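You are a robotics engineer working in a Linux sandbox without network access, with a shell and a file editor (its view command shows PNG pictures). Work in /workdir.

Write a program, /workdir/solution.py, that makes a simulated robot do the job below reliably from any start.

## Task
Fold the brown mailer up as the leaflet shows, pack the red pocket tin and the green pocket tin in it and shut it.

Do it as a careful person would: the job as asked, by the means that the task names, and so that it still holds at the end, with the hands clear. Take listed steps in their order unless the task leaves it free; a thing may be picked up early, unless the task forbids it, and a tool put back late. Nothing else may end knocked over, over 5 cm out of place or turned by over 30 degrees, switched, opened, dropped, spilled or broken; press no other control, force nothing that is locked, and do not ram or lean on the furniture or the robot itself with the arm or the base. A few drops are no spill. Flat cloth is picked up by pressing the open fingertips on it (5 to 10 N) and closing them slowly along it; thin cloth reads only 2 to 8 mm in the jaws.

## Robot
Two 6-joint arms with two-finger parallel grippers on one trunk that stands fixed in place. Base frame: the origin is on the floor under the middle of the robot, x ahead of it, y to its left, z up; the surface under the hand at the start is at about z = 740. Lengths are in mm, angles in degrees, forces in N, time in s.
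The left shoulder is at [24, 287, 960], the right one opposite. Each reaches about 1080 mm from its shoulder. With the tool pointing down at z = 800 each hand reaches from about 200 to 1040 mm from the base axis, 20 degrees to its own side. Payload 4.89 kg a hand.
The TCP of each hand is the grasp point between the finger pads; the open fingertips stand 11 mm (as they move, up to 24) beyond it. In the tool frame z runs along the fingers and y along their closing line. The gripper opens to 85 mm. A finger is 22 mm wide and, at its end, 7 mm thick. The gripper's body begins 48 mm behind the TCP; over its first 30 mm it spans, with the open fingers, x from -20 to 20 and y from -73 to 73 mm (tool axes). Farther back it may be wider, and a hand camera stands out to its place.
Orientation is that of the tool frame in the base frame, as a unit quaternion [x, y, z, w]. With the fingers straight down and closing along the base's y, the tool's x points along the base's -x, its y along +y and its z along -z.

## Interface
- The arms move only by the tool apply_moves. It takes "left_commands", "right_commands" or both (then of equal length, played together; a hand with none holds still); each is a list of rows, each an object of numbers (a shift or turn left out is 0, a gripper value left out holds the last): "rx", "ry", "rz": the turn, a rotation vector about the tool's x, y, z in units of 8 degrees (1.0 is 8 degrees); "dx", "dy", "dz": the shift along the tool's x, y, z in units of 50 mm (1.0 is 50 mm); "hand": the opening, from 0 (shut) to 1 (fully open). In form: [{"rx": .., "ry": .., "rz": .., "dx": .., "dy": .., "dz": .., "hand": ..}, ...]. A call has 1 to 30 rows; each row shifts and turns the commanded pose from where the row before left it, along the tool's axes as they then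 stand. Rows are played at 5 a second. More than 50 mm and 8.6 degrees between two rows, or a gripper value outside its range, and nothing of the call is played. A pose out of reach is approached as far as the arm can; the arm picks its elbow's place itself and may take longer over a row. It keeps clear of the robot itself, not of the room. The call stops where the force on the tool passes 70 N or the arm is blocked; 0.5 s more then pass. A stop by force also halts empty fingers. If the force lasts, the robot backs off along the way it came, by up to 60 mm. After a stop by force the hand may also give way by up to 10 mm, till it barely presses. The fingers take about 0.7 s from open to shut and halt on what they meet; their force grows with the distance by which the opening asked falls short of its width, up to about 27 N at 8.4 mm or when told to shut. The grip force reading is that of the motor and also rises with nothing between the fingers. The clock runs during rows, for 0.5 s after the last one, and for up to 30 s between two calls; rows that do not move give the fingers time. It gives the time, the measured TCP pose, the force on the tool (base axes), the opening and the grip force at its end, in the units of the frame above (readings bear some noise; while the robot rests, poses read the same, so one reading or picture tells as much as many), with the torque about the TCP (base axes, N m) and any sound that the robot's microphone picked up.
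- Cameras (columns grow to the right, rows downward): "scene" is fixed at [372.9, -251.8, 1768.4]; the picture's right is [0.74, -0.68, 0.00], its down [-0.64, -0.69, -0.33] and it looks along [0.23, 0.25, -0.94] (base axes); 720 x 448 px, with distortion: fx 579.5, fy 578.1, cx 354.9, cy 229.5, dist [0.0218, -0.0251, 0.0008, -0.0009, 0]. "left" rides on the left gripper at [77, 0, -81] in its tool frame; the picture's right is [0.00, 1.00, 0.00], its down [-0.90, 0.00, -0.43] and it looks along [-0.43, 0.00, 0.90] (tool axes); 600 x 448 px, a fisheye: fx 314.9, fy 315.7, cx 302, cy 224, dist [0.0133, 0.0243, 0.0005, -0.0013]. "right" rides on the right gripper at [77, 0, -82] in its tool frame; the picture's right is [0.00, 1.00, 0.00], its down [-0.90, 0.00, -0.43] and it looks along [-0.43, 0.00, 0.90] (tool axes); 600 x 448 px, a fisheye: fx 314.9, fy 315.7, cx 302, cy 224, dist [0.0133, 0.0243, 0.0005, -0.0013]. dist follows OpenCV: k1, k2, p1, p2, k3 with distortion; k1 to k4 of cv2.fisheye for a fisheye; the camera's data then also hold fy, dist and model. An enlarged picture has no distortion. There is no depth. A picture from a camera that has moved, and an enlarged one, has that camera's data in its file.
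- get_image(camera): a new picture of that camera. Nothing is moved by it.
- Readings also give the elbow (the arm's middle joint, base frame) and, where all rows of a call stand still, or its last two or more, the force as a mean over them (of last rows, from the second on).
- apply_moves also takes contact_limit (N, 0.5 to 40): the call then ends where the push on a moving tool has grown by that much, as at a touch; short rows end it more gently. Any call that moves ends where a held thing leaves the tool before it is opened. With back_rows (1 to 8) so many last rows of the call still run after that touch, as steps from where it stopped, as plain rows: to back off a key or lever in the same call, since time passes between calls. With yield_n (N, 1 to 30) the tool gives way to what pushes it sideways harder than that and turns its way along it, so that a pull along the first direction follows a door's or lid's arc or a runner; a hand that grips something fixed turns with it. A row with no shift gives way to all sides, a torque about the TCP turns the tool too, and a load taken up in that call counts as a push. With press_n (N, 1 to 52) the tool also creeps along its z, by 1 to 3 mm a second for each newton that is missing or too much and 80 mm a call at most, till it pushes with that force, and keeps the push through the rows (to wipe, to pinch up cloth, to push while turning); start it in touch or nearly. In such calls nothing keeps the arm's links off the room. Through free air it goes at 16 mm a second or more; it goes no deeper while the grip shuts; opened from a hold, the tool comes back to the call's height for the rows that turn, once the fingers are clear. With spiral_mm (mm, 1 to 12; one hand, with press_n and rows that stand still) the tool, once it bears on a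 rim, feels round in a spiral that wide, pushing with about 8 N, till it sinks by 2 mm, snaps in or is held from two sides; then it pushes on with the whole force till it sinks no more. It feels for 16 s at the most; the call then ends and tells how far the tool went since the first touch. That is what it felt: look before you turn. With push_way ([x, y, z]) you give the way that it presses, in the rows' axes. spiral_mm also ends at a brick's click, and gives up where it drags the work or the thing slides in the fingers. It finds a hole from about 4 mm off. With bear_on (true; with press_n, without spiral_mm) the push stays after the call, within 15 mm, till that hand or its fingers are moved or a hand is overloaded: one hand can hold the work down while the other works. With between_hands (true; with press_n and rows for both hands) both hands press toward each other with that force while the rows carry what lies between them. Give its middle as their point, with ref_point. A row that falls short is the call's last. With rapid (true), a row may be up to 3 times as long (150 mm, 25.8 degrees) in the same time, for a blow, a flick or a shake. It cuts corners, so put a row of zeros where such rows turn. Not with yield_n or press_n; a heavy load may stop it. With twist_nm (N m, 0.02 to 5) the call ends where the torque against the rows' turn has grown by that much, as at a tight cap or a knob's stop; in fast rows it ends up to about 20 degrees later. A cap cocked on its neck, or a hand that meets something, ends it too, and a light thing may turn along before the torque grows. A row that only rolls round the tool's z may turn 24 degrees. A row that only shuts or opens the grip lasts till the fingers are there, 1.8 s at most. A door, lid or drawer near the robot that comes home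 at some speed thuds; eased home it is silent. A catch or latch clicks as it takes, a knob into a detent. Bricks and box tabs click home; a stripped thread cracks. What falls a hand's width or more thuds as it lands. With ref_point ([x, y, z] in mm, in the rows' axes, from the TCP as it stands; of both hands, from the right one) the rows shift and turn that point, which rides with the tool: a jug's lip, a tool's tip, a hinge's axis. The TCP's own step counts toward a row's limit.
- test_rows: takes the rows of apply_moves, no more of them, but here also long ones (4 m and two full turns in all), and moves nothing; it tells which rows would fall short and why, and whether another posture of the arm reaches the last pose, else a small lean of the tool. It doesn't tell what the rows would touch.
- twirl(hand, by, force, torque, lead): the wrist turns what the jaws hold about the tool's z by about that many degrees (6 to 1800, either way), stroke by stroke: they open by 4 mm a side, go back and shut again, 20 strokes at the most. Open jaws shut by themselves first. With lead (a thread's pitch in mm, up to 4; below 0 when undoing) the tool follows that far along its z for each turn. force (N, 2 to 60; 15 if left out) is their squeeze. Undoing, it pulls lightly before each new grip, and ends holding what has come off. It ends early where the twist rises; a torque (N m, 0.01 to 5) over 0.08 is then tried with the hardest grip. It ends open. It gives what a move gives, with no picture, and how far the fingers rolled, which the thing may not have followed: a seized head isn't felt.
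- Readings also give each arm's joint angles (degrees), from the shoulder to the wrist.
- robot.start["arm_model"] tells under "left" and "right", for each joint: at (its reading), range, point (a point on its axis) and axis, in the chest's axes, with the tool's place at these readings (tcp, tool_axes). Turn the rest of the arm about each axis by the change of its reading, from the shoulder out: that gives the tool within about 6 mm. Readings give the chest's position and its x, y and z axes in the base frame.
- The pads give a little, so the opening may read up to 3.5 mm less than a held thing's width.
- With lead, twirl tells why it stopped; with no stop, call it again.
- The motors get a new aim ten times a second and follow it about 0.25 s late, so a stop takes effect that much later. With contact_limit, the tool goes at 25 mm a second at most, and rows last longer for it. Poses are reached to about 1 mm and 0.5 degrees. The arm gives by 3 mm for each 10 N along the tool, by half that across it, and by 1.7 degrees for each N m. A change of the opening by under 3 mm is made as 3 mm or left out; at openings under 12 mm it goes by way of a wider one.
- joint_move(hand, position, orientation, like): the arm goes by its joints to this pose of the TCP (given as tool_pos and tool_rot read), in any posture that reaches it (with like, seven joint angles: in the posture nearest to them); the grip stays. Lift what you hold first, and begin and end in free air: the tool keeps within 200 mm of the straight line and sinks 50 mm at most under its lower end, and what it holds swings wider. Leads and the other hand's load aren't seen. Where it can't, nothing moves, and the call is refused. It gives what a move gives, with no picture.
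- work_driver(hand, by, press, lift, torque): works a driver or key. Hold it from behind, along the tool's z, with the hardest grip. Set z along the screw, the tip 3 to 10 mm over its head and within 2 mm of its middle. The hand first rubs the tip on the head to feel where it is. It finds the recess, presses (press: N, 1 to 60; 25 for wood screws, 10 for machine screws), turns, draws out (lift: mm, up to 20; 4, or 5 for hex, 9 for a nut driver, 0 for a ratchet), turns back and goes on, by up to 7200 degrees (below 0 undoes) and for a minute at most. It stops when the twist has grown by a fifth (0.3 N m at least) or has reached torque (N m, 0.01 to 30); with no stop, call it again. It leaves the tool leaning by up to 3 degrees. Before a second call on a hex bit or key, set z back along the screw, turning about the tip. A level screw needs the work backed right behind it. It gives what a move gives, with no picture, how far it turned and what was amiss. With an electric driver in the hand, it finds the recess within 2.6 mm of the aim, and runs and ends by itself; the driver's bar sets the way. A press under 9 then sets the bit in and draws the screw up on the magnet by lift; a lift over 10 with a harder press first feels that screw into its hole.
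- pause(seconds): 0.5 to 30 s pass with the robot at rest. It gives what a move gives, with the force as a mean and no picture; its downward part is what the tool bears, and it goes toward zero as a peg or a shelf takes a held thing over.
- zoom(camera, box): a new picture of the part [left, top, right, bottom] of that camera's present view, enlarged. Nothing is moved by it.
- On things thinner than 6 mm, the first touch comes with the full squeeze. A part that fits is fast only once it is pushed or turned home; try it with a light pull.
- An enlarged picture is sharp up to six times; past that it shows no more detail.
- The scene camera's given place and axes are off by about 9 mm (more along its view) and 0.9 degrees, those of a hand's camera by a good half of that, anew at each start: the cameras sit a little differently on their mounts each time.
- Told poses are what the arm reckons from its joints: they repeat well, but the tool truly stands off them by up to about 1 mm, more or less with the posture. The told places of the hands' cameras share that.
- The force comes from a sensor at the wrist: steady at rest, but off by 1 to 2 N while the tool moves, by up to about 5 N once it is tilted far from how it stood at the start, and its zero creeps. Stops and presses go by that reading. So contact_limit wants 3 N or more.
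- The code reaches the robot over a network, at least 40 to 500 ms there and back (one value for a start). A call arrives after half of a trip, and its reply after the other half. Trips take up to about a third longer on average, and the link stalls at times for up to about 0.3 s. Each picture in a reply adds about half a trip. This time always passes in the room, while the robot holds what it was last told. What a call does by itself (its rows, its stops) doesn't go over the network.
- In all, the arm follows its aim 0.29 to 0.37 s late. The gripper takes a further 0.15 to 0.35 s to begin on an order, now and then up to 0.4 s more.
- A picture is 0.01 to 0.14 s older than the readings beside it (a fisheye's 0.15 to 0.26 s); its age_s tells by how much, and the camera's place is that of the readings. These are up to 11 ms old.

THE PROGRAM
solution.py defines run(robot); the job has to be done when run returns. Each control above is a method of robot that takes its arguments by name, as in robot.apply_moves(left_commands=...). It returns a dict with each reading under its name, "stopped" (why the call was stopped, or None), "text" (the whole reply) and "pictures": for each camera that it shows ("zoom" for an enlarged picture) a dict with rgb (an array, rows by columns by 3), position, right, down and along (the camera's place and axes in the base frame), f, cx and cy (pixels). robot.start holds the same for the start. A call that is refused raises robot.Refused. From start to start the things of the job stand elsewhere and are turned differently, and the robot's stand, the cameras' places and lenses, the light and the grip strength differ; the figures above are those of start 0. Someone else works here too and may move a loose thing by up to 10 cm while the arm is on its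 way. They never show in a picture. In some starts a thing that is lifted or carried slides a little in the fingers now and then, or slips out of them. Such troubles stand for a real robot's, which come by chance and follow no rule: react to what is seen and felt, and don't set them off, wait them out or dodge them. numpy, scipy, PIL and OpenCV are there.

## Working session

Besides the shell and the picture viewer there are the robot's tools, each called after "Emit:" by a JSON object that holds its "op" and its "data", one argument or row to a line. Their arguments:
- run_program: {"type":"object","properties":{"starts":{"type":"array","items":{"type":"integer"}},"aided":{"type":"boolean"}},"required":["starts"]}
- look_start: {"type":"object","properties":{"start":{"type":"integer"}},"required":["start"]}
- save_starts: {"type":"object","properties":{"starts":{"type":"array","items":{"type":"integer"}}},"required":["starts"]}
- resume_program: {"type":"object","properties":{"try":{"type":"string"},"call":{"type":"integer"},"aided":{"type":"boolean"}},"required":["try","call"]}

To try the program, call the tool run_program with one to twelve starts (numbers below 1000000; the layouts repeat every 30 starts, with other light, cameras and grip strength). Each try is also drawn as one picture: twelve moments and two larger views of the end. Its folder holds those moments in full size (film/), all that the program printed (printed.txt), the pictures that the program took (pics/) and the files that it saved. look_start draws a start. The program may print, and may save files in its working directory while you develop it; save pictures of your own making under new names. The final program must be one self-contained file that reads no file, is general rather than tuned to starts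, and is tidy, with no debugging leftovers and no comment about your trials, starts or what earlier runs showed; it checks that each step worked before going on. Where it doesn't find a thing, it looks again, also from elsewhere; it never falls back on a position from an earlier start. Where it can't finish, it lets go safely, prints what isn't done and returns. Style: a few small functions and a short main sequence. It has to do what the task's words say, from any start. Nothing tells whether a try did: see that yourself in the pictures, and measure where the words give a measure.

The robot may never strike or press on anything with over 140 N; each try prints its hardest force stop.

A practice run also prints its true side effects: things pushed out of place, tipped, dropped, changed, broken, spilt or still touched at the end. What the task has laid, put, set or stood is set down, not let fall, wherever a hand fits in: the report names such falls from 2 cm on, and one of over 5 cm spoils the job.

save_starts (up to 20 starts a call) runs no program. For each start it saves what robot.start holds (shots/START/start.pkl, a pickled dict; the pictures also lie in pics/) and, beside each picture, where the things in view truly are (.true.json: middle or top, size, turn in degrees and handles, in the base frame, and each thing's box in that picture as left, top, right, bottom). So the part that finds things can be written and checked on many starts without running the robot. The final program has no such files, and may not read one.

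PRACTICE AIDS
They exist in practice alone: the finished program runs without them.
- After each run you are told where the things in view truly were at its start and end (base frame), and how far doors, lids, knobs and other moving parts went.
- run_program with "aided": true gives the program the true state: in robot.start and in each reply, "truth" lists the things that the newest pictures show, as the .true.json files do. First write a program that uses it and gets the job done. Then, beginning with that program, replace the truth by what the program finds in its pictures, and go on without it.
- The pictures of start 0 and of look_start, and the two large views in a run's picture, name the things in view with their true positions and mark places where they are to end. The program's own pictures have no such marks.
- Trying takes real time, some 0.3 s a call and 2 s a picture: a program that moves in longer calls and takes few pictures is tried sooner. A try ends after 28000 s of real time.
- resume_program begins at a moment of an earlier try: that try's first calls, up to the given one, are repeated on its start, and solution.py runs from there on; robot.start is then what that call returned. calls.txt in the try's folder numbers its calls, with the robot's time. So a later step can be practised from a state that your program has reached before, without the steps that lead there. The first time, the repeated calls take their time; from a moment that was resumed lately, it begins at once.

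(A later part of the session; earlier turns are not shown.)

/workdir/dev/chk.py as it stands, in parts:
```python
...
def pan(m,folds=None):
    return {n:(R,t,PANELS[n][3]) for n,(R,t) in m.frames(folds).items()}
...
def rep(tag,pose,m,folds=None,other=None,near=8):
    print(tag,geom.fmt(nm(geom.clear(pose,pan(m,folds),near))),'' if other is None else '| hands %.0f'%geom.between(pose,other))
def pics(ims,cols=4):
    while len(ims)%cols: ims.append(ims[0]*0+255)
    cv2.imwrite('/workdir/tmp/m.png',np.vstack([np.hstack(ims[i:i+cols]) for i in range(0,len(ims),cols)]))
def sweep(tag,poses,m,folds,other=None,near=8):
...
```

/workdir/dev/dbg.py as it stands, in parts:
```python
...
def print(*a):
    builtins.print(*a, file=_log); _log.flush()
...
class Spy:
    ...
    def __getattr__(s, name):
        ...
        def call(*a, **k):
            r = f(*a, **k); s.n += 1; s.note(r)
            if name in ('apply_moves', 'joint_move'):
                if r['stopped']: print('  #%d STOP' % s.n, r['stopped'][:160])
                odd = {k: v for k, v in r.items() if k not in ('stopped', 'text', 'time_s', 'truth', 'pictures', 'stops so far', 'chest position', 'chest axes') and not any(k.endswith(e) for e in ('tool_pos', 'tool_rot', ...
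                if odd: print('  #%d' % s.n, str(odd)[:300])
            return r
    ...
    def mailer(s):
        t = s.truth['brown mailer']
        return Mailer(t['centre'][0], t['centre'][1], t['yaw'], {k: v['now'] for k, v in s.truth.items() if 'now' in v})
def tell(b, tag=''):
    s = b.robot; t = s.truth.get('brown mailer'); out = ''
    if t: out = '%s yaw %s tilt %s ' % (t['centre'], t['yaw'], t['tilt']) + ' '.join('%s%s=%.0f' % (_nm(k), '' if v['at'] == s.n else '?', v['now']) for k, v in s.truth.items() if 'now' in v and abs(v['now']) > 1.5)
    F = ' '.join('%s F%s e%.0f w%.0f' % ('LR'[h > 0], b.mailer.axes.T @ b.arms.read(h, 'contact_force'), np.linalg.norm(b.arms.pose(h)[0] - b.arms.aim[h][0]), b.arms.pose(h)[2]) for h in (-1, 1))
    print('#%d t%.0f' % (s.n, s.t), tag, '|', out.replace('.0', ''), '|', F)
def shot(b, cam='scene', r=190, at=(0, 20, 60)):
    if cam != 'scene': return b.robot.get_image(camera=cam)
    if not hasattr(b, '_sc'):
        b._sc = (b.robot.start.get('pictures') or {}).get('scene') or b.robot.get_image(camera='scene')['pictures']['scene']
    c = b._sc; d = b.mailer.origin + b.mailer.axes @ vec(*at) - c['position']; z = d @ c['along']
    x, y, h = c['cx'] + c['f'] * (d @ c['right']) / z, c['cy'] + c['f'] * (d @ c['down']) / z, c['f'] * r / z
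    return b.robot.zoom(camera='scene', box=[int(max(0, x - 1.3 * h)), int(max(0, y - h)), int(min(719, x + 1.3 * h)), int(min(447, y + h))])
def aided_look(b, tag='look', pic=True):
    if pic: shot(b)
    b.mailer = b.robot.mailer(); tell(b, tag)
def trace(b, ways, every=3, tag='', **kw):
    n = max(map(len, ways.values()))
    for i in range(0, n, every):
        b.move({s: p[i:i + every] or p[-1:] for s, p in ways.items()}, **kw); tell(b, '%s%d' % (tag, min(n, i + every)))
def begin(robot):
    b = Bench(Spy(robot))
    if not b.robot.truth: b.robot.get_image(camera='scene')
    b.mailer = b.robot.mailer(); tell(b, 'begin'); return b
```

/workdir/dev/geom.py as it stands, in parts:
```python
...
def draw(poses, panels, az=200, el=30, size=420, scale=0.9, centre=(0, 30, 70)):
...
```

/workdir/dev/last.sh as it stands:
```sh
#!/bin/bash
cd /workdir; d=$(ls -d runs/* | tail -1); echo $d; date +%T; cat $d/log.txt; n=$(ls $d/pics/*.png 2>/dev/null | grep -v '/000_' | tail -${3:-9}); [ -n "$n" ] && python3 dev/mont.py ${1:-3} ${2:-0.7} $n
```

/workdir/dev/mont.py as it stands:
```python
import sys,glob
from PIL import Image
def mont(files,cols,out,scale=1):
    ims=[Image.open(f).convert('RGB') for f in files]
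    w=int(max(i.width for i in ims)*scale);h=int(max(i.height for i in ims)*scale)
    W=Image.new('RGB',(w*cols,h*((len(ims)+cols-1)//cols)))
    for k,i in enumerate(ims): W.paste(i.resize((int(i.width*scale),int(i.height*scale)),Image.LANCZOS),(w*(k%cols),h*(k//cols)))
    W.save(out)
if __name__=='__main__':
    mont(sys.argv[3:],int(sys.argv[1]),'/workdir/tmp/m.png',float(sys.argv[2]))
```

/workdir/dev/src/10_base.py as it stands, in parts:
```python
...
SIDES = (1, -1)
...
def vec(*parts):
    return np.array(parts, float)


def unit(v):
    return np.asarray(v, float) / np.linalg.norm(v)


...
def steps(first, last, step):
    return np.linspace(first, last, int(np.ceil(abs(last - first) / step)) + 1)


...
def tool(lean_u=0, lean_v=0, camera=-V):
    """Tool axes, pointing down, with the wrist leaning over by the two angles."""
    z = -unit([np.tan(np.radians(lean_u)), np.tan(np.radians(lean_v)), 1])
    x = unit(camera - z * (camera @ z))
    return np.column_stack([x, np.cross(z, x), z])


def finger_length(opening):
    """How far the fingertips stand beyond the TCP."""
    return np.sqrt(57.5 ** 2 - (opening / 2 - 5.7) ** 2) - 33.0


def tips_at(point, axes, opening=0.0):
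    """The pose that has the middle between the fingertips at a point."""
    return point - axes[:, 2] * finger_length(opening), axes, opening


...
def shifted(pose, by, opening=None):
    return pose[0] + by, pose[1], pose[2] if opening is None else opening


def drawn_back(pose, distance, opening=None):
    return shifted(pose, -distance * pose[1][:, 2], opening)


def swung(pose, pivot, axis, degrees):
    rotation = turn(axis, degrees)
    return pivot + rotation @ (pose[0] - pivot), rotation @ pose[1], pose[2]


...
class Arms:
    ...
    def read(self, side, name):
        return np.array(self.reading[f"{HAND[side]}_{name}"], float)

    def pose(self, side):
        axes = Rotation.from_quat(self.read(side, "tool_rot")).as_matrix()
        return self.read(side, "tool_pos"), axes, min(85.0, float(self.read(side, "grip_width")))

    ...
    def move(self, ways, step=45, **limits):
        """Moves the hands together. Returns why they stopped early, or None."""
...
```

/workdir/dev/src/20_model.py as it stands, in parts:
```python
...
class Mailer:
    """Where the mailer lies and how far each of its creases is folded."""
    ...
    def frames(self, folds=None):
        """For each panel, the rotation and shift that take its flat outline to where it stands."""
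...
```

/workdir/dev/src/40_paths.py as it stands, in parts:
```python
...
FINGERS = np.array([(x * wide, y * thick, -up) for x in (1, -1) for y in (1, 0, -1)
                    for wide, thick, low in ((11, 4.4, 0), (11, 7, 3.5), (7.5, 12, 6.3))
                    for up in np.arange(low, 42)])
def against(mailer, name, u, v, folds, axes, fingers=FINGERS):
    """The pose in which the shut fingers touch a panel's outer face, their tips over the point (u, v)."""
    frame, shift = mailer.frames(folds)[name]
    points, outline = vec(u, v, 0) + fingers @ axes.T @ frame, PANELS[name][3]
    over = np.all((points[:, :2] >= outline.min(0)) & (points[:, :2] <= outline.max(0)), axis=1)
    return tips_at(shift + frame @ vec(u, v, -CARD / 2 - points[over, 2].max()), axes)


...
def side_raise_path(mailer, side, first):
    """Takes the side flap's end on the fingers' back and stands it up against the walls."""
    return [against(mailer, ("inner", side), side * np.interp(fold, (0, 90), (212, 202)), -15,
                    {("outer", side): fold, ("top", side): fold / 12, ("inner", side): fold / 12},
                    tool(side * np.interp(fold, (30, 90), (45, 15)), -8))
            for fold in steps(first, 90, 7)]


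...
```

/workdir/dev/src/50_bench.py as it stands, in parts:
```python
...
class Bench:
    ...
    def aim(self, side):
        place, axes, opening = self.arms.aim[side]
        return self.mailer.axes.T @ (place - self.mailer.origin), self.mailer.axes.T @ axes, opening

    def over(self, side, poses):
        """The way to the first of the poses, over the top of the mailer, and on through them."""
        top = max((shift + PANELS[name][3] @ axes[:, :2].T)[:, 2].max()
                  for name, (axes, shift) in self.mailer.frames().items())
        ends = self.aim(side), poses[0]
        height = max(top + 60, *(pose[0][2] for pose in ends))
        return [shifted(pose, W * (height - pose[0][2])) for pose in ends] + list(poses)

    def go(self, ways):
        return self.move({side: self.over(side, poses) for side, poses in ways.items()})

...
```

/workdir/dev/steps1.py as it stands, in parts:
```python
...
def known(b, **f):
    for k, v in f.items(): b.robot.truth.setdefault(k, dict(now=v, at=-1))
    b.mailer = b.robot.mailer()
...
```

```bash
cd /workdir; dev/last.sh 3 0.6 3 | sed -e 's/winR?*=7 //' -e 's/FEl?*=78 BEl?*=78 //' | cut -c1-220
```

```text
runs/020_start9
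00:24:28
#0 t163 begin | [616, -8, 741] yaw -86 tilt 0 BEr=74 FEr=77 | L F[1.1 0.2 0.2] e0 w0 R F[ 0.3 -0.1  0.3] e0 w0
#2 t172 pinched | [616, -8, 742] yaw -86 tilt 0 BEr=74 FEr=77 front=90 back=67 | L F[ 0.9 -2.1 -0.6] e2 w3 R F[ 0.3 -0.   0.1] e0 w0
#6 t182 raised | [617, -7, 741] yaw -86 tilt 0 innR=12 topR=25 BEr=83 FEr=88 outR=77 front=90 back=67 | L F[ 1.3 -0.3  4.3] e4 w3 R F[ 1.1 -0.5  2.8] e2 w0
#7 t186 roll | [617, -7, 742] yaw -86 tilt 0 innR=32 topR=54 BEr=90 FEr=90 outR=90 front=90 back=67 | L F[ 0.2 -0.9  4. ] e4 w3 R F[2.5 0.8 2.2] e2 w46
#8 t188 roll4 | [617, -7, 741] yaw -86 tilt 0 innR=62 topR=72 BEr=89 FEr=89 outR=88 front=90 back=67 | L F[ 0.1 -0.8  4.2] e4 w3 R F[0.5 0.1 1.4] e1 w46
#9 t190 roll8 | [616, -7, 742] yaw -86 tilt 0 innR=73 topR=71 BEr=88 FEr=89 outR=88 front=90 back=67 | L F[ 0.2 -0.9  4.4] e4 w3 R F[ 1.2 -0.1  1.1] e1 w40
  #10 STOP stopped in row 4 (right hand): the held thing left the tool; the commanded pose is now the measured one
  #10 {'stopped in row 4 (right hand)': 'the held thing left the tool; the commanded pose is now the measured one'}
#10 t193 roll12 | [616, -8, 742] yaw -86 tilt 0 innR=90 topR=68 BEr=89 FEr=89 outR=88 front=90 back=67 | L F[ 0.4 -1.1  0.5] e0 w3 R F[0.2 0.2 0.5] e0 w27
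#11 t196 roll16 | [616, -8, 742] yaw -86 tilt 0 innR=112 topR=63 BEr=90 FEr=90 outR=90 front=90 back=66 | L F[ 2.3 -1.2 -2.5] e0 w3 R F[-0.5  0.7  1.9] e1 w13
#12 t198 roll17 | [616, -8, 741] yaw -86 tilt 0 innR=119 topR=61 BEr=90 FEr=90 outR=90 front=90 back=66 | L F[ 0.5 -1.1 -1.3] e0 w3 R F[0.8 0.  1.7] e0 w9
#13 t200 unpinched | [616, -8, 742] yaw -86 tilt 0 innR=120 topR=60 BEr=90 FEr=90 outR=90 front=90 back=66 | L F[ 1.3 -1.  -1. ] e0 w30 R F[1.5 1.  1.2] e1 w9
#14 t204 over | [616, -8, 742] yaw -86 tilt 0 innR=120 topR=60 BEr=90 FEr=90 outR=90 front=90 back=66 | L F[ 1.8 -2.5 -1.2] e0 w0 R F[0.1 0.3 1.5] e1 w9
#17 t206 press3 | [616, -8, 742] yaw -86 tilt 0 innR=120 topR=60 BEr=90 FEr=90 outR=90 front=90 back=66 | L F[ 1.4 -2.6  1.5] e1 w0 R F[ 1.3 -0.3  1.7] e1 w9
#18 t208 press6 | [616, -8, 741] yaw -86 tilt 0 innR=121 topR=59 BEr=90 FEr=90 outR=90 front=90 back=66 | L F[-0.7 -3.3  5.9] e3 w0 R F[1.4 0.7 0.8] e1 w9
  #19 {'left_mean force': [-3.22, -1.6, 5.17], 'right_mean force': [0.71, -0.45, -0.23]}
#19 t210 loose | [615, -9, 742] yaw -85 tilt 0 innR=117 topR=57 BEr=90 FEr=90 outR=90 front=82 back=66 | L F[ 1.6 -3.2  5. ] e3 w0 R F[ 0.   0.1 -1. ] e1 w13
#20 t211 press9 | [614, -9, 742] yaw -85 tilt 0 innR=116 topR=57 BEr=90 FEr=90 outR=90 front=82 back=66 | L F[ 1. -5. 11.] e6 w0 R F[-0.2  0.1 -0.8] e1 w14
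#21 t212 press12 | [614, -9, 742] yaw -85 tilt 0 innR=116 topR=58 BEr=90 FEr=90 outR=90 front=82 back=66 | L F[ 0.3 -6.3 15.4] e8 w0 R F[ 0.4  1.1 -0.8] e1 w14
#22 t214 press15 | [614, -9, 742] yaw -85 tilt 0 innR=115 topR=58 BEr=90 FEr=90 outR=90 front=82 back=66 | L F[-0.  -7.3 22.8] e11 w0 R F[ 0.4  1.7 -1.2] e1 w14
  #23 {'left_mean force': [-6.8, 0.68, 21.98], 'right_mean force': [2.03, -3.3, -0.1]}
#23 t216 clamp | [616, -8, 742] yaw -86 tilt 0 innR=120 topR=60 BEr=90 FEr=90 outR=90 front=82 back=65 | L F[-2.4 -7.2 22. ] e11 w0 R F[ 3.5  2.9 -0.8] e1 w9
  #24 {'left_mean force': [-6.06, 0.64, 20.68], 'right_mean force': [1.14, -1.3, -0.73]}
#24 t217 open | [616, -8, 742] yaw -86 tilt 0 innR=111 topR=58 BEr=89 FEr=89 outR=90 front=81 back=65 | L F[-0.7 -5.8 19.8] e10 w0 R F[ 1.3  0.7 -0.7] e0 w35
#26 t220 off | [615, -17, 741] yaw -85 tilt 0 innR=96 topR=55 BEr=88 FEr=89 outR=88 front=81 back=66 | L F[ 2.3 -2.7 -2. ] e1 w0 R F[ 0.7  0.9 -0.4] e0 w35
```

```bash
cd /workdir; sed -i "s/'z of'))/'z of', 'mean force', 'mean moment'))/" dev/dbg.py; grep -n "" runs/020_start9/calls.txt | sed -n '62,70p' | cut -c1-150
cat > tmp/c1.py <<'E'
exec(open('/workdir/dev/chk.py').read())
F={'front':90,'back':66,'lid':0}
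for s in SIDES: F.update({('front ear',s):78,('back ear',s):78})
F.update({('front ear',1):90,('back ear',1):90,('outer',1):90,('top',1):65,('inner',1):115})
m=Mailer(0,0,0,F)
wk=tips_at(vec(85,-10,28),tool(0,-30),9)
for ax in (tool(-60,35,W),tool(-50,35,W),tool(-45,40,-U),tool(-30,40,-U)):
  fs=[{'back':f} for f in steps(60,95,7)]
  P=[against(m,'back',-60,102,f,ax) for f in fs]
  sweep('b',P,m,fs,wk)
E
python3 tmp/c1.py
```

```text
62:62 193.0 s apply_moves
63:63 195.9 s apply_moves
64:64 197.8 s apply_moves
65:65 199.6 s apply_moves
66:66 203.7 s apply_moves
67:67 204.1 s get_image
68:68 204.9 s zoom
69:69 206.5 s apply_moves
70:70 207.8 s apply_moves
b n=6 fol/wingL:-1.4@1 link/wingL:-1.4@0 body/wingL:-1.2@0 Hlin/front:-1.0@0 Hpad/outerR:-0.2@0 Hfol/outerR:-0.2@0 fol/back:-0.0@2 Hpad/innerR:0.1@0 Hfol/innerR:0.1@0 Hpad/topR:0.6@0 Hfol/topR:0.6@0 fol/lid:1.2@5 Hlin/outerR:1.2@0 Hlin/innerR:1.6@0 pad/back:1.8@0 Hlin/topR:2.0@0 pad/lid:2.3@0 pad/wingL:2.8@0 Hpad/front earR:3.1@0 Hfol/front earR:3.1@0 Hpad/back earR:3.4@5 fol/back earL:4.4@0 Hlin/front earR:4.5@0 Hfol/back earR:7.9@5 | hands 130
b n=6 fol/wingL:-1.4@0 link/wingL:-1.4@1 body/wingL:-1.3@0 cam/tuck:-1.1@2 Hlin/front:-1.0@0 Hpad/outerR:-0.2@0 Hfol/outerR:-0.2@0 fol/back:-0.0@1 Hpad/innerR:0.1@0 Hfol/innerR:0.1@0 Hpad/topR:0.6@0 Hfol/topR:0.6@0 fol/lid:0.8@0 Hlin/outerR:1.2@0 pad/back:1.2@0 Hlin/innerR:1.6@0 pad/lid:1.9@0 Hlin/topR:2.0@0 pad/wingL:2.7@0 Hpad/front earR:3.1@0 Hfol/front earR:3.1@0 link/lid:3.2@0 Hpad/back earR:3.4@5 Hlin/front earR:4.5@0 fol/back earL:6.8@0 Hfol/back earR:7.9@5 | hands 129
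b n=6 link/wingL:-1.4@0 fol/wingL:-1.4@0 body/wingL:-1.3@1 Hlin/front:-1.0@0 Hpad/outerR:-0.2@0 Hfol/outerR:-0.2@0 link/lid:-0.2@1 fol/back:-0.0@4 Hpad/innerR:0.1@0 Hfol/innerR:0.1@0 pad/back:0.3@5 Hpad/topR:0.6@0 Hfol/topR:0.6@0 Hlin/outerR:1.2@0 Hlin/innerR:1.6@0 fol/lid:1.7@0 Hlin/topR:2.0@0 Hpad/front earR:3.1@0 Hfol/front earR:3.1@0 Hpad/back earR:3.4@5 Hlin/front earR:4.5@0 pad/lid:6.7@0 fol/back earL:7.0@0 pad/wingL:7.3@0 Hfol/back earR:7.9@5 | hands 129
b n=6 link/wingL:-1.4@0 body/wingL:-1.4@1 fol/wingL:-1.4@1 link/lid:-1.4@2 fol/lid:-1.2@1 body/lid:-1.1@0 Hlin/front:-1.0@0 Hpad/outerR:-0.2@0 Hfol/outerR:-0.2@0 fol/back:-0.0@4 Hpad/innerR:0.1@0 Hfol/innerR:0.1@0 pad/back:0.3@5 Hpad/topR:0.6@0 Hfol/topR:0.6@0 Hlin/outerR:1.2@0 Hlin/innerR:1.6@0 Hlin/topR:2.0@0 Hpad/front earR:3.1@0 Hfol/front earR:3.1@0 Hpad/back earR:3.4@5 body/tuck:4.0@1 Hlin/front earR:4.5@0 pad/lid:6.3@0 pad/wingL:6.8@0 Hfol/back earR:7.9@5 | hands 127
```

```bash
cd /workdir; cat >> dev/src/40_paths.py <<'E'


def gripping(mailer, name, u, v, way, camera, folds=None):
    """The pose that pinches a panel, the tips at (u, v) and the fingers along a way (as on the flat blank)."""
    frame, shift = mailer.frames(folds)[name]
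    z = frame @ unit([*way, 0])
    x = np.cross(frame[:, 2], z)
    x *= np.sign(x @ camera)
    return tips_at(shift + frame @ vec(u, v, 0), np.column_stack([x, np.cross(z, x), z]))
E
cat > tmp/c1.py <<'E'
exec(open('/workdir/dev/chk.py').read())
F={'front':90,'back':66,'lid':0}
for s in SIDES: F.update({('front ear',s):78,('back ear',s):78})
F.update({('front ear',1):90,('back ear',1):90,('outer',1):90,('top',1):65,('inner',1):115})
m=Mailer(0,0,0,F)
wk=tips_at(vec(85,-10,28),tool(0,-30),9)
fs=[{'back':f} for f in steps(66,93,7)]
P=[gripping(m,('back ear',-1),-112,82,(0.45,-1),-V,f) for f in fs]
sweep('b',P,m,fs)
print(P[0],P[-1])
E
python3 tmp/c1.py
cat dev/steps1.py - <<'E' | dev/b.sh
def run(robot):
    b = begin(robot); side = 1
    m = b.mailer; wk = b.aim(1); wk = shifted(wk, 0, 0); b.arms.aim[1] = (*b.arms.aim[1][:2], 0)
    P = [gripping(m, ('back ear', -1), -112, 82, (0.45, -1), -V, {'back': f}) for f in steps(m.folds['back'], 100, 5)]
    b.move({-1: [shifted(b.aim(-1), 30 * W), drawn_back(P[0], 70, 30), shifted(P[0], 0, 30), P[0]]}); tell(b, 'pinched')
    trace(b, {-1: P[1:]}, 2, 'pull')
    e = b.aim(-1); b.move({-1: [P[-3], shifted(P[-3], 0, 30), drawn_back(P[-3], 70, 30)]}); tell(b, 'free')
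    m = b.mailer = b.robot.mailer(); wk = b.aim(1)
    h = tips_at(vec(84, 25, 70), tool(-45, 0))
    b.move({-side: [drawn_back(h, 80), drawn_back(h, 15), h]}); tell(b, 'over')
    for d in (6, 12, 18):
        b.move({-side: [shifted(h, -d * W)]}); tell(b, 'press%d' % d)
    b.move({side: [shifted(wk, 0, 13)]}); tell(b, 'loose')
    for d in (21, 24):
        b.move({-side: [shifted(h, -d * W)]}); tell(b, 'press%d' % d)
    b.move({side: [wk]}); tell(b, 'clamp')
    b.move({side: [shifted(wk, 0, 35)]}); tell(b, 'open'); shot(b)
    b.move({-side: [h, drawn_back(h, 60)]}); tell(b, 'off'); shot(b)
E
cat > dev/l.sh <<'E'
#!/bin/bash
cd /workdir; d=$(ls -d runs/* | tail -1); echo $d; cat $d/log.txt | sed -E -e 's/(win[RL]|FEl|BEl)\??=[-0-9]+ //g' -e 's/ tilt 0//' | cut -c1-200
E
chmod +x dev/l.sh
```

```text
b n=5 pad/back earL:-1.4@3 fol/back earL:-1.4@3 link/front earL:5.3@4 pad/front earL:6.8@4 
(array([-92.7,  39.9,  62.7]), array([[-0.2, -1. ,  0.1],
       [-1. ,  0.2, -0. ],
       [-0. , -0.1, -1. ]]), 0.0) (array([-92.7,  12.7,  50.6]), array([[-0.2, -1. ,  0.1],
       [-0.9,  0.2,  0.4],
       [-0.5,  0. , -0.9]]), 0.0)
```

Emit:
{"op": "resume_program", "data": {
  "try": "020_start9",
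  "call": 65,
  "aided": true
}}

```text
start 9: the program ran to its end; ended at 233 s after 19 calls; force stops 0; side effects: sample mailer right inner is still touched; picture: runs/021_start9/film.png
truly, at the start (base frame, mm): brown mailer middle [554.0, -14.0, 741.0], turned -87.0 degrees; red pocket tin middle [617.0, 267.0, 749.0], turned 150.0 degrees; brown mailer inside top [558.0, -14.0, 743.0], turned -87.0 degrees; green pocket tin middle [742.0, -205.0, 749.0], turned -35.0 degrees; brown mailer right inner wall middle [562.0, -203.0, 741.0], turned to -0.0 degrees (shut 90.0, open 0.0); brown mailer right wall top middle [561.0, -169.0, 741.0], turned to -0.0 degrees (shut 90.0, open 0.0); brown mailer right outer wall middle [559.0, -134.0, 741.0], turned to -0.0 degrees (shut 90.0, open 0.0); brown mailer right front ear middle [477.0, -125.0, 741.0], turned to -0.0 degrees (shut 90.0, open 0.0); brown mailer left inner wall middle [546.0, 174.0, 741.0], turned to -0.0 degrees (shut 90.0, open 0.0); brown mailer left wall top middle [547.0, 140.0, 741.0], turned to -0.0 degrees (shut 90.0, open 0.0); brown mailer left back ear middle [631.0, 97.0, 741.0], turned to 0.0 degrees (shut 90.0, open 0.0); brown mailer right back ear middle [640.0, -118.0, 741.0], turned to 0.0 degrees (shut 90.0, open 0.0); brown mailer left lid wing middle [714.0, 93.0, 741.0], turned to 0.0 degrees (shut 90.0, open 0.0); brown mailer left outer wall middle [549.0, 106.0, 741.0], turned to -0.0 degrees (shut 90.0, open 0.0); brown mailer front wall middle [472.0, -18.0, 741.0], turned to -0.0 degrees (shut 90.0, open 0.0); brown mailer right lid wing middle [723.0, -107.0, 741.0], turned to 0.0 degrees (shut 90.0, open 0.0)
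truly, at the end (base frame, mm): brown mailer middle [615.0, -18.0, 741.0], turned -85.0 degrees; red pocket tin middle [617.0, 267.0, 749.0], turned 150.0 degrees; brown mailer inside top [619.0, -18.0, 743.0], turned -85.0 degrees; green pocket tin middle [742.0, -205.0, 749.0], turned -35.0 degrees; brown mailer right front ear middle [590.0, -106.0, 775.0], turned to 89.0 degrees (shut 90.0, open 0.0); brown mailer right inner wall middle [621.0, -87.0, 782.0], turned to 95.6 degrees (shut 90.0, open 0.0); brown mailer right wall top middle [623.0, -106.0, 807.0], turned to 55.1 degrees (shut 90.0, open 0.0); brown mailer right outer wall middle [623.0, -107.0, 773.0], turned to 88.0 degrees (shut 90.0, open 0.0); brown mailer right back ear middle [666.0, -99.0, 778.0], turned to 88.5 degrees (shut 90.0, open 0.0); brown mailer lid middle [713.0, -9.0, 844.0], turned to 0.4 degrees (shut 90.0, open 0.0); brown mailer front wall middle [559.0, -24.0, 772.0], turned to 81.5 degrees (shut 90.0, open 0.0); brown mailer back wall middle [679.0, -12.0, 770.0], turned to 65.5 degrees (shut 90.0, open 0.0); brown mailer right lid wing middle [719.0, -109.0, 845.0], turned to 6.7 degrees (shut 90.0, open 0.0); brown mailer tuck flap middle [744.0, -6.0, 916.0], turned to 1.0 degrees (shut 90.0, open 0.0); brown mailer left lid wing middle [703.0, 90.0, 844.0], turned to 0.9 degrees (shut 90.0, open 0.0); brown mailer left back ear middle [650.0, 75.0, 778.0], turned to 77.9 degrees (shut 90.0, open 0.0)
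truly, parts that move: brown mailer right inner wall turns from 90 (shut) to 0 (open) degrees: -0 at the start, -0 to 121.2 on the way, 95.6 at the end; brown mailer right wall top turns from 90 (shut) to 0 (open) degrees: -0 at the start, -0 to 71.8 on the way, 55.1 at the end; brown mailer right outer wall turns from 90 (shut) to 0 (open) degrees: -0 at the start, -0 to 90.4 on the way, 88 at the end; brown mailer right front ear turns from 90 (shut) to 0 (open) degrees: -0 at the start, -0 to 89.9 on the way, 89 at the end; brown mailer left inner wall turns from 90 (shut) to 0 (open) degrees: -0 at the start, -0 to 0.3 on the way, 0.3 at the end; brown mailer left wall top turns from 90 (shut) to 0 (open) degrees: -0 at the start, -0.3 to 0.4 on the way, 0.4 at the end; brown mailer left back ear turns from 90 (shut) to 0 (open) degrees: 0 at the start, 0 to 79.4 on the way, 77.9 at the end; brown mailer right back ear turns from 90 (shut) to 0 (open) degrees: 0 at the start, 0 to 90.5 on the way, 88.5 at the end
```

```bash
cd /workdir; dev/l.sh
```

```text
runs/021_start9
#0 t200 begin | [616, -8, 742] yaw -86 FEr=90 innR=120 topR=60 outR=90 BEr=90 front=90 back=66 | L F[ 1.3 -1.  -1. ] e0 w30 R F[1.5 1.  1.2] e0 w9
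#1 t204 pinched | [616, -8, 742] yaw -86 FEr=90 innR=120 topR=60 outR=90 BEr=90 front=90 back=66 | L F[ 1.4 -0.3 -0.1] e1 w3 R F[0.3 0.9 1.8] e0 w9
#2 t206 pull2 | [613, -7, 742] yaw -85 tilt 1 FEr=90 innR=120 topR=60 outR=90 BEr=90 front=90 back=66 | L F[-2.   6.   6.6] e5 w4 R F[ 1.9 -2.3  2.8] e1 w9
#3 t208 pull4 | [610, -8, 742] yaw -84 FEr=90 innR=120 topR=60 outR=90 BEr=90 front=90 back=66 | L F[-3.8 10.5 11.4] e8 w4 R F[ 3.1 -4.1  2.3] e2 w10
#4 t209 pull6 | [607, -8, 741] yaw -83 FEr=90 innR=120 topR=59 outR=90 BEr=90 front=90 back=66 | L F[-3.5 13.2 17.4] e11 w6 R F[ 3.8 -6.6  2.3] e3 w10
#5 t210 pull7 | [606, -8, 741] yaw -82 FEr=90 innR=120 topR=59 outR=90 BEr=90 front=90 back=66 | L F[-2.9 16.1 21.6] e13 w6 R F[ 3.2 -7.6  1.4] e3 w10
#6 t213 free | [615, -8, 742] yaw -86 FEr=90 innR=121 topR=59 outR=90 BEr=90 front=90 back=66 | L F[ 0.5  1.1 -1.3] e1 w30 R F[ 1.   0.3 -0.6] e1 w9
#7 t216 over | [615, -8, 742] yaw -86 FEr=90 innR=121 topR=59 outR=90 BEr=90 front=90 back=66 | L F[ 0.4 -2.2 -1.2] e1 w0 R F[ 0.8  0.3 -0.2] e1 w9
#8 t218 press6 | [615, -9, 741] yaw -86 FEr=90 innR=121 topR=58 outR=90 BEr=90 front=90 back=66 | L F[ 0.7 -3.9  6.2] e3 w0 R F[ 2.9  0.9 -0.3] e1 w9
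#9 t219 press12 | [615, -9, 741] yaw -86 FEr=90 innR=121 topR=58 outR=90 BEr=90 front=90 back=66 | L F[-0.5 -5.7 16.1] e9 w0 R F[ 2.9  1.5 -0.6] e1 w9
#10 t220 press18 | [615, -9, 742] yaw -86 FEr=90 innR=121 topR=58 outR=90 BEr=90 front=90 back=66 | L F[-0.7 -8.2 29. ] e14 w0 R F[ 2.4  2.7 -0.7] e1 w9
#11 t222 loose | [615, -9, 742] yaw -86 FEr=90 innR=117 topR=58 outR=90 BEr=90 front=89 back=66 | L F[ 1.  -7.3 29. ] e14 w0 R F[-1.   0.8 -0.8] e1 w13
#12 t223 press21 | [615, -9, 742] yaw -86 FEr=90 innR=116 topR=60 outR=90 BEr=90 front=89 back=66 | L F[-0.2 -8.5 35.3] e17 w0 R F[-1.1  1.2 -1.6] e1 w13
#13 t224 press24 | [615, -9, 742] yaw -86 FEr=90 innR=115 topR=60 outR=90 BEr=90 front=89 back=66 | L F[-0.9 -9.3 39.9] e20 w0 R F[-1.2  1.2 -1.2] e1 w13
#14 t226 clamp | [616, -9, 742] yaw -86 FEr=90 innR=119 topR=61 outR=90 BEr=90 front=89 back=65 | L F[-1.5 -9.4 40. ] e20 w0 R F[3.1 1.3 0.4] e1 w9
#15 t229 open | [616, -9, 741] yaw -86 FEr=89 innR=100 topR=66 outR=89 BEr=89 front=82 back=65 | L F[ 1.7 -7.5 38.2] e19 w0 R F[ 1.1  0.5 -0.6] e0 w35
#18 t232 off | [615, -18, 741] yaw -85 FEr=89 innR=96 topR=55 outR=88 BEr=88 front=82 back=66 | L F[ 0.9 -2.6 -1.9] e1 w0 R F[ 0.5  0.7 -0.1] e1 w35
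```

```bash
cd /workdir
cat > tmp/c1.py <<'E'
exec(open('/workdir/dev/chk.py').read())
F={'front':79,'back':79,'lid':0}
for s in SIDES: F.update({('front ear',s):90,('back ear',s):90})
m=Mailer(0,0,0,F)
for L in (30,35,40):
  for f,w in((66,34),(79,20),(92,11)):
    for op in (40,3):
      rep(str((L,f,op)),tips_at(vec(-85,9,w),tool(0,-L),op),m,{'front':f,'back':f},near=6)
pics([geom.draw([tips_at(vec(-85,9,20),tool(0,-35),3)],pan(m),az,10,scale=1.5) for az in(180,270)],2)
E
python3 tmp/c1.py
```

```text
(30, 66, 40)  
(30, 66, 3) padP/back earL:0.1 padN/back earL:0.1 link/front earL:1.4 fol/back earL:5.9 
(30, 79, 40)  
(30, 79, 3) padP/back earL:0.1 padP/front earL:0.1 fol/front earL:0.1 fol/back earL:0.1 padN/back earL:0.1 padN/front earL:0.1 link/front earL:1.4 
(30, 92, 40) link/front:3.7 padP/outerL:4.1 padN/base:4.1 
(30, 92, 3) fol/front earL:0.1 padN/front earL:0.1 padN/back earL:0.1 padP/front earL:0.1 padP/back earL:0.1 fol/back earL:0.1 link/front earL:1.4 link/front:3.7 padP/base:4.1 padP/outerL:4.1 padN/base:4.1 
(35, 66, 40)  
(35, 66, 3) padP/back earL:0.1 padN/back earL:0.1 link/front earL:1.4 padP/front earL:3.7 padN/front earL:3.7 
(35, 79, 40)  
(35, 79, 3) padP/front earL:0.1 padP/back earL:0.1 fol/front earL:0.1 fol/back earL:0.1 padN/front earL:0.1 padN/back earL:0.1 link/front earL:1.4 
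(35, 92, 40) link/front:-1.3 padP/outerL:3.3 padN/base:3.3 
(35, 92, 3) link/front:-1.2 fol/front earL:0.1 padN/front earL:0.1 padN/back earL:0.1 padP/front earL:0.1 padP/back earL:0.1 fol/back earL:0.1 link/front earL:1.4 padP/base:3.3 padP/outerL:3.3 padN/base:3.3 padN/outerL:5.8 
(40, 66, 40)  
(40, 66, 3) padP/back earL:0.4 padN/back earL:0.4 padP/front earL:0.8 padN/front earL:0.8 link/front earL:1.4 fol/front earL:2.8 
(40, 79, 40)  
(40, 79, 3) padP/front earL:0.1 fol/front earL:0.1 fol/back earL:0.1 padP/back earL:0.1 padN/front earL:0.1 padN/back earL:0.1 link/front earL:1.4 
(40, 92, 40) link/front:-1.3 padP/outerL:2.5 padN/base:2.5 padP/table:5.3 padN/table:5.3 
(40, 92, 3) link/front:-1.4 fol/front earL:0.1 padN/front earL:0.1 padN/back earL:0.1 padP/front earL:0.1 padP/back earL:0.1 fol/back earL:0.1 link/front earL:1.4 padP/base:2.5 padP/outerL:2.5 padN/base:2.5 padP/table:5.3 padN/table:5.3 padN/outerL:5.4 
```

```bash
cd /workdir; cat >> dev/steps1.py <<'E'
def roll2(m, side, lean=-8):
    axes, opening = tool(0, lean), 46
    inner_finger = FINGERS[side * (FINGERS @ axes[0]) <= 0]
    path = [against(m, ("inner", side), side * np.interp(fold, (15, 90), (202, 197)), -10,
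                    {("outer", side): 90, ("top", side): fold / 2, ("inner", side): fold / 2}, axes, inner_finger)
            for fold in steps(15, 90, 12)]
    tips = [pose[0] + axes[:, 2] * finger_length(0) for pose in path] + [vec(side * 46, -10, w) for w in steps(60, 28, 8)]
    path = [tips_at(point + U * side * opening / 2, axes, opening) for point in tips]
    return path + [tips_at(vec(side * min(85, 91 - gap / 2), -10, 28), axes, gap) for gap in [*steps(opening, 14, 3.3), 0]]
def s_nudge(b, side):
    m = b.mailer; ax = tool(0, -12); way = []
    for wall, end in (('back', 1), ('front', -1)):
        ear = (wall + ' ear', side)
        def at(fold):
            R, t = m.frames({wall: fold, ear: 90})[ear]
            return tips_at(t + R @ vec(side * 117, end * 72, 0) + 4 * V, ax)
        a, z = at(m.folds[wall]), at(98)
        way += [shifted(a, 0, 44), a, at(82), z, at(90), shifted(at(90), 0, 44)]
    b.go({side: [drawn_back(way[0], 50)] + way[:4]}); tell(b, 'back in')
    b.move({side: way[4:10]}); tell(b, 'front in')
    b.move({side: way[10:]}); tell(b, 'rest')
def s_both(b, side):
    g = tips_at(vec(side * 85, 6, 19), tool(0, -28))
    b.move({side: [shifted(g, 0, 44), g]}); tell(b, 'both')
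    g = shifted(g, -12 * W); b.move({side: [g]}, step=6); tell(b, 'down')
    return g
E
cat dev/steps1.py - <<'E' | dev/b.sh
def run(robot):
    b = begin(robot); known(b, front=68, back=66); side = 1
    s_nudge(b, -1); aided_look(b, pic=False); g = s_both(b, -1); aided_look(b); m = b.mailer
    g = b.aim(-side)
    P = side_raise_path(m, side, 15)
    b.move({-side: [swung(shifted(g, 3 * W), vec(-side * 88, 0, 0), V, -side * 9)], side: b.over(side, [shifted(P[0], side * 40 * U)])})
    b.move({side: [P[0]]}, step=20); tell(b, 'under')
    b.move({-side: [g]})
    b.move({side: P}); tell(b, 'raised')
    P = roll2(m, side)
    b.move({side: P[:8]}); tell(b, 'roll'); trace(b, {side: P[8:]}, 3, 'roll'); shot(b)
    b.move({side: [shifted(P[-1], 0, 35)]}); tell(b, 'open'); shot(b)
E
```

```text
(no output)
```

Emit:
{"op": "resume_program", "data": {
  "try": "017_start9",
  "call": 52,
  "aided": true
}}

```text
start 9: the program ran to its end; ended at 209 s after 21 calls; force stops 0; side effects: sample mailer left front ear is still touched; sample mailer left back ear is still touched; sample mailer right inner is still touched; picture: runs/022_start9/film.png
truly, at the start (base frame, mm): brown mailer middle [554.0, -14.0, 741.0], turned -87.0 degrees; red pocket tin middle [617.0, 267.0, 749.0], turned 150.0 degrees; brown mailer inside top [558.0, -14.0, 743.0], turned -87.0 degrees; green pocket tin middle [742.0, -205.0, 749.0], turned -35.0 degrees; brown mailer right inner wall middle [562.0, -203.0, 741.0], turned to -0.0 degrees (shut 90.0, open 0.0); brown mailer right wall top middle [561.0, -169.0, 741.0], turned to -0.0 degrees (shut 90.0, open 0.0); brown mailer right outer wall middle [559.0, -134.0, 741.0], turned to -0.0 degrees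 (shut 90.0, open 0.0); brown mailer right front ear middle [477.0, -125.0, 741.0], turned to -0.0 degrees (shut 90.0, open 0.0); brown mailer left inner wall middle [546.0, 174.0, 741.0], turned to -0.0 degrees (shut 90.0, open 0.0); brown mailer left wall top middle [547.0, 140.0, 741.0], turned to -0.0 degrees (shut 90.0, open 0.0); brown mailer left back ear middle [631.0, 97.0, 741.0], turned to 0.0 degrees (shut 90.0, open 0.0); brown mailer right back ear middle [640.0, -118.0, 741.0], turned to 0.0 degrees (shut 90.0, open 0.0); brown mailer left lid wing middle [714.0, 93.0, 741.0], turned to 0.0 degrees (shut 90.0, open 0.0); brown mailer left outer wall middle [549.0, 106.0, 741.0], turned to -0.0 degrees (shut 90.0, open 0.0); brown mailer front wall middle [472.0, -18.0, 741.0], turned to -0.0 degrees (shut 90.0, open 0.0); brown mailer right lid wing middle [723.0, -107.0, 741.0], turned to 0.0 degrees (shut 90.0, open 0.0)
truly, at the end (base frame, mm): brown mailer middle [614.0, -14.0, 742.0], turned -88.0 degrees; red pocket tin middle [617.0, 267.0, 749.0], turned 150.0 degrees; brown mailer inside top [618.0, -14.0, 743.0], turned -88.0 degrees; green pocket tin middle [742.0, -205.0, 749.0], turned -35.0 degrees; brown mailer right wall top middle [616.0, -101.0, 806.0], turned to 57.8 degrees (shut 90.0, open 0.0); brown mailer right inner wall middle [616.0, -85.0, 780.0], turned to 99.3 degrees (shut 90.0, open 0.0); brown mailer left front ear middle [578.0, 71.0, 774.0], turned to 88.0 degrees (shut 90.0, open 0.0); brown mailer right outer wall middle [616.0, -103.0, 773.0], turned to 88.8 degrees (shut 90.0, open 0.0); brown mailer right front ear middle [583.0, -100.0, 774.0], turned to 89.2 degrees (shut 90.0, open 0.0); brown mailer left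 back ear middle [646.0, 73.0, 775.0], turned to 87.9 degrees (shut 90.0, open 0.0); brown mailer left outer wall middle [610.0, 106.0, 742.0], turned to 0.8 degrees (shut 90.0, open 0.0); brown mailer right back ear middle [651.0, -98.0, 775.0], turned to 89.1 degrees (shut 90.0, open 0.0); brown mailer left wall top middle [609.0, 141.0, 742.0], turned to -0.2 degrees (shut 90.0, open 0.0); brown mailer front wall middle [558.0, -16.0, 772.0], turned to 82.1 degrees (shut 90.0, open 0.0); brown mailer right lid wing middle [686.0, -112.0, 853.0], turned to 6.7 degrees (shut 90.0, open 0.0); brown mailer back wall middle [671.0, -12.0, 773.0], turned to 79.1 degrees (shut 90.0, open 0.0)
truly, parts that move: brown mailer right inner wall turns from 90 (shut) to 0 (open) degrees: -0 at the start, -0 to 112.5 on the way, 99.3 at the end; brown mailer right wall top turns from 90 (shut) to 0 (open) degrees: -0 at the start, -0 to 72.8 on the way, 57.8 at the end; brown mailer right outer wall turns from 90 (shut) to 0 (open) degrees: -0 at the start, -0.2 to 90.4 on the way, 88.8 at the end; brown mailer right front ear turns from 90 (shut) to 0 (open) degrees: -0 at the start, -0 to 90 on the way, 89.2 at the end; brown mailer left inner wall turns from 90 (shut) to 0 (open) degrees: -0 at the start, -0 to 0.3 on the way, 0.3 at the end; brown mailer left wall top turns from 90 (shut) to 0 (open) degrees: -0 at the start, -0.3 to -0 on the way, -0.2 at the end; brown mailer left back ear turns from 90 (shut) to 0 (open) degrees: 0 at the start, 0 to 88.3 on the way, 87.9 at the end; brown mailer right back ear turns from 90 (shut) to 0 (open) degrees: 0 at the start, 0 to 91.9 on the way, 89.1 at the end
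```

```bash
cd /workdir; dev/l.sh
```

```text
runs/022_start9
#0 t163 begin | [616, -8, 741] yaw -86 BEr=74 FEr=77 | L F[1.1 0.2 0.2] e0 w0 R F[ 0.3 -0.1  0.3] e0 w0
#1 t169 back in | [616, -11, 742] yaw -84 BEr=74 FEr=77 front=68 back=75 | L F[-1.5  3.9 20.6] e13 w3 R F[ 0.3 -0.1  0. ] e0 w0
#2 t173 front in | [614, -10, 742] yaw -87 BEr=74 FEr=77 front=84 back=75 | L F[-0.  -1.9 13.9] e6 w3 R F[ 0.7  0.2 -0.1] e0 w0
#3 t176 rest | [612, -11, 741] yaw -88 BEr=74 FEr=77 front=79 back=75 | L F[ 1.   1.  -0.3] e2 w44 R F[0.7 0.3 0.1] e0 w0
#3 t176 look | [612, -11, 741] yaw -88 BEr=74 FEr=77 front=79 back=75 | L F[ 0.9  1.1 -0.3] e2 w44 R F[0.7 0.3 0.1] e0 w0
#4 t178 both | [611, -15, 742] yaw -88 BEr=74 FEr=77 front=79 back=74 | L F[1.2 1.7 0.4] e2 w3 R F[0.3 0.1 0.1] e0 w0
#5 t180 down | [611, -14, 742] yaw -88 BEr=74 FEr=77 front=80 back=76 | L F[ 0.9 -7.3 23.4] e12 w3 R F[ 0.4 -0.   0. ] e1 w0
#7 t180 look | [611, -14, 742] yaw -88 BEr=74 FEr=77 front=80 back=77 | L F[ 0.9 -7.3 23.4] e12 w3 R F[ 0.4 -0.   0. ] e1 w0
#9 t187 under | [612, -13, 755] yaw -88 tilt 9 BEr?=74 FEr?=77 outL=9 front=80 back=77 | L F[ 0.7 -4.  14.2] e8 w3 R F[ 1.   0.7 -0.1] e2 w0
#11 t192 raised | [613, -15, 742] yaw -88 tilt 1 innR=7 topR=8 BEr?=74 FEr=89 outR=89 front=81 back=78 | L F[ 0.6 -1.7 20. ] e11 w3 R F[1.5 0.4 0.1] e1 w0
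#12 t195 roll | [613, -15, 742] yaw -88 innR=30 topR=54 BEr=91 FEr=90 outR=90 front=81 back?=78 | L F[ 1.5 -0.8 18.4] e10 w3 R F[1.7 0.6 2.3] e3 w46
#13 t197 roll3 | [613, -15, 741] yaw -88 innR=52 topR=68 BEr=92 FEr=89 outR=90 front=81 back=78 | L F[ 1.1 -0.4 18.4] e10 w3 R F[0.5 0.1 2.1] e2 w46
#14 t198 roll6 | [613, -15, 742] yaw -88 innR=62 topR=73 BEr=91 FEr=89 outR=88 front=81 back=78 | L F[ 1.3 -1.1 18.7] e10 w3 R F[ 1.  -0.2  1.3] e2 w46
#15 t200 roll9 | [613, -14, 742] yaw -88 innR=72 topR=71 BEr=92 FEr=89 outR=89 front=82 back=78 | L F[ 0.8 -1.  18.2] e10 w3 R F[0.3 1.2 0.2] e2 w37
#16 t202 roll12 | [613, -14, 742] yaw -88 innR=84 topR=69 BEr=90 FEr=89 outR=89 front=82 back=78 | L F[ 1.1 -0.6 18.7] e10 w3 R F[0.  1.1 0.4] e2 w27
#17 t204 roll15 | [613, -14, 741] yaw -88 innR=99 topR=68 BEr=89 FEr=89 outR=89 front=82 back=78 | L F[ 1.1 -0.2 18.2] e10 w3 R F[-1.   1.1  1.7] e2 w18
#18 t206 roll17 | [613, -14, 742] yaw -88 innR=112 topR=68 BEr=90 FEr=90 outR=90 front=82 back=79 | L F[ 0.4  0.4 17.3] e10 w3 R F[ 1.5 -1.3  0. ] e2 w9
#20 t208 open | [614, -14, 742] yaw -88 innR=99 topR=58 BEr=89 FEr=89 outR=89 front=82 back=79 | L F[ 1.3  0.6 16.8] e10 w3 R F[-0.4  0.   0.3] e2 w35
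```

```bash
cd /workdir; cat dev/steps1.py - <<'E' | dev/b.sh
def run(robot):
    b = begin(robot); side = 1
    m = b.mailer; b.arms.aim[1] = (*b.arms.aim[1][:2], 0); wk = b.aim(1)
    g = b.aim(-1); b.move({-1: [shifted(g, 0, 40), drawn_back(g, 70, 40)]}); tell(b, 'free')
    m = b.mailer = b.robot.mailer()
    wk = swung(b.aim(1), vec(85, -10, 28), U, 20); b.move({1: [shifted(b.aim(1), 0, 13), shifted(wk, 0, 13)]}); tell(b, 'leaned')
    m = b.mailer = b.robot.mailer(); wk = shifted(b.aim(1), 0, 0)
    h = tips_at(vec(83, 25, 70), tool(-50, 0))
    b.move({-side: [shifted(drawn_back(h, 100), 30 * W), drawn_back(h, 15), h]}); tell(b, 'over')
    for d in (6, 12, 18, 24):
        b.move({-side: [shifted(h, -d * W)]}); tell(b, 'press%d' % d)
    b.move({side: [wk]}); tell(b, 'clamp')
    b.move({side: [shifted(wk, 0, 35)]}); tell(b, 'open'); shot(b)
    b.move({-side: [h, drawn_back(h, 60)]}); tell(b, 'off'); shot(b)
E
```

```text
(no output)
```

Emit:
{"op": "resume_program", "data": {
  "try": "022_start9",
  "call": 70,
  "aided": true
}}

```text
start 9: the program ran to its end; ended at 228 s after 13 calls; force stops 0; side effects: sample mailer right side is still touched; sample mailer right inner is still touched; picture: runs/023_start9/film.png
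truly, at the start (base frame, mm): brown mailer middle [554.0, -14.0, 741.0], turned -87.0 degrees; red pocket tin middle [617.0, 267.0, 749.0], turned 150.0 degrees; brown mailer inside top [558.0, -14.0, 743.0], turned -87.0 degrees; green pocket tin middle [742.0, -205.0, 749.0], turned -35.0 degrees; brown mailer right inner wall middle [562.0, -203.0, 741.0], turned to -0.0 degrees (shut 90.0, open 0.0); brown mailer right wall top middle [561.0, -169.0, 741.0], turned to -0.0 degrees (shut 90.0, open 0.0); brown mailer right outer wall middle [559.0, -134.0, 741.0], turned to -0.0 degrees (shut 90.0, open 0.0); brown mailer right front ear middle [477.0, -125.0, 741.0], turned to -0.0 degrees (shut 90.0, open 0.0); brown mailer left inner wall middle [546.0, 174.0, 741.0], turned to -0.0 degrees (shut 90.0, open 0.0); brown mailer left wall top middle [547.0, 140.0, 741.0], turned to -0.0 degrees (shut 90.0, open 0.0); brown mailer left back ear middle [631.0, 97.0, 741.0], turned to 0.0 degrees (shut 90.0, open 0.0); brown mailer right back ear middle [640.0, -118.0, 741.0], turned to 0.0 degrees (shut 90.0, open 0.0); brown mailer left lid wing middle [714.0, 93.0, 741.0], turned to 0.0 degrees (shut 90.0, open 0.0); brown mailer left outer wall middle [549.0, 106.0, 741.0], turned to -0.0 degrees (shut 90.0, open 0.0); brown mailer front wall middle [472.0, -18.0, 741.0], turned to -0.0 degrees (shut 90.0, open 0.0); brown mailer right lid wing middle [723.0, -107.0, 741.0], turned to 0.0 degrees (shut 90.0, open 0.0)
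truly, at the end (base frame, mm): brown mailer middle [622.0, -29.0, 741.0], turned -93.0 degrees; red pocket tin middle [617.0, 267.0, 749.0], turned 150.0 degrees; brown mailer inside top [626.0, -29.0, 743.0], turned -93.0 degrees; green pocket tin middle [742.0, -205.0, 749.0], turned -35.0 degrees; brown mailer right front ear middle [584.0, -113.0, 775.0], turned to 89.0 degrees (shut 90.0, open 0.0); brown mailer right inner wall middle [619.0, -98.0, 783.0], turned to 96.6 degrees (shut 90.0, open 0.0); brown mailer right wall top middle [618.0, -117.0, 807.0], turned to 52.5 degrees (shut 90.0, open 0.0); brown mailer right outer wall middle [618.0, -118.0, 773.0], turned to 88.1 degrees (shut 90.0, open 0.0); brown mailer lid middle [695.0, -33.0, 852.0], turned to -1.0 degrees (shut 90.0, open 0.0); brown mailer right back ear middle [653.0, -116.0, 775.0], turned to 89.0 degrees (shut 90.0, open 0.0); brown mailer front wall middle [566.0, -26.0, 772.0], turned to 80.8 degrees (shut 90.0, open 0.0); brown mailer back wall middle [680.0, -32.0, 773.0], turned to 79.4 degrees (shut 90.0, open 0.0); brown mailer tuck flap middle [711.0, -34.0, 929.0], turned to 1.0 degrees (shut 90.0, open 0.0); brown mailer right lid wing middle [688.0, -133.0, 853.0], turned to 6.7 degrees (shut 90.0, open 0.0); brown mailer left lid wing middle [700.0, 67.0, 852.0], turned to 0.9 degrees (shut 90.0, open 0.0); brown mailer left back ear middle [662.0, 59.0, 775.0], turned to 77.9 degrees (shut 90.0, open 0.0)
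truly, parts that move: brown mailer right inner wall turns from 90 (shut) to 0 (open) degrees: -0 at the start, -0 to 118 on the way, 96.6 at the end; brown mailer right wall top turns from 90 (shut) to 0 (open) degrees: -0 at the start, -0 to 72.8 on the way, 52.5 at the end; brown mailer right outer wall turns from 90 (shut) to 0 (open) degrees: -0 at the start, -0.2 to 90.4 on the way, 88.1 at the end; brown mailer right front ear turns from 90 (shut) to 0 (open) degrees: -0 at the start, -0 to 90 on the way, 89 at the end; brown mailer left inner wall turns from 90 (shut) to 0 (open) degrees: -0 at the start, -0 to 0.3 on the way, 0.3 at the end; brown mailer left wall top turns from 90 (shut) to 0 (open) degrees: -0 at the start, -0.3 to -0 on the way, -0.2 at the end; brown mailer left back ear turns from 90 (shut) to 0 (open) degrees: 0 at the start, 0 to 88.3 on the way, 77.9 at the end; brown mailer right back ear turns from 90 (shut) to 0 (open) degrees: 0 at the start, 0 to 91.9 on the way, 89 at the end
```

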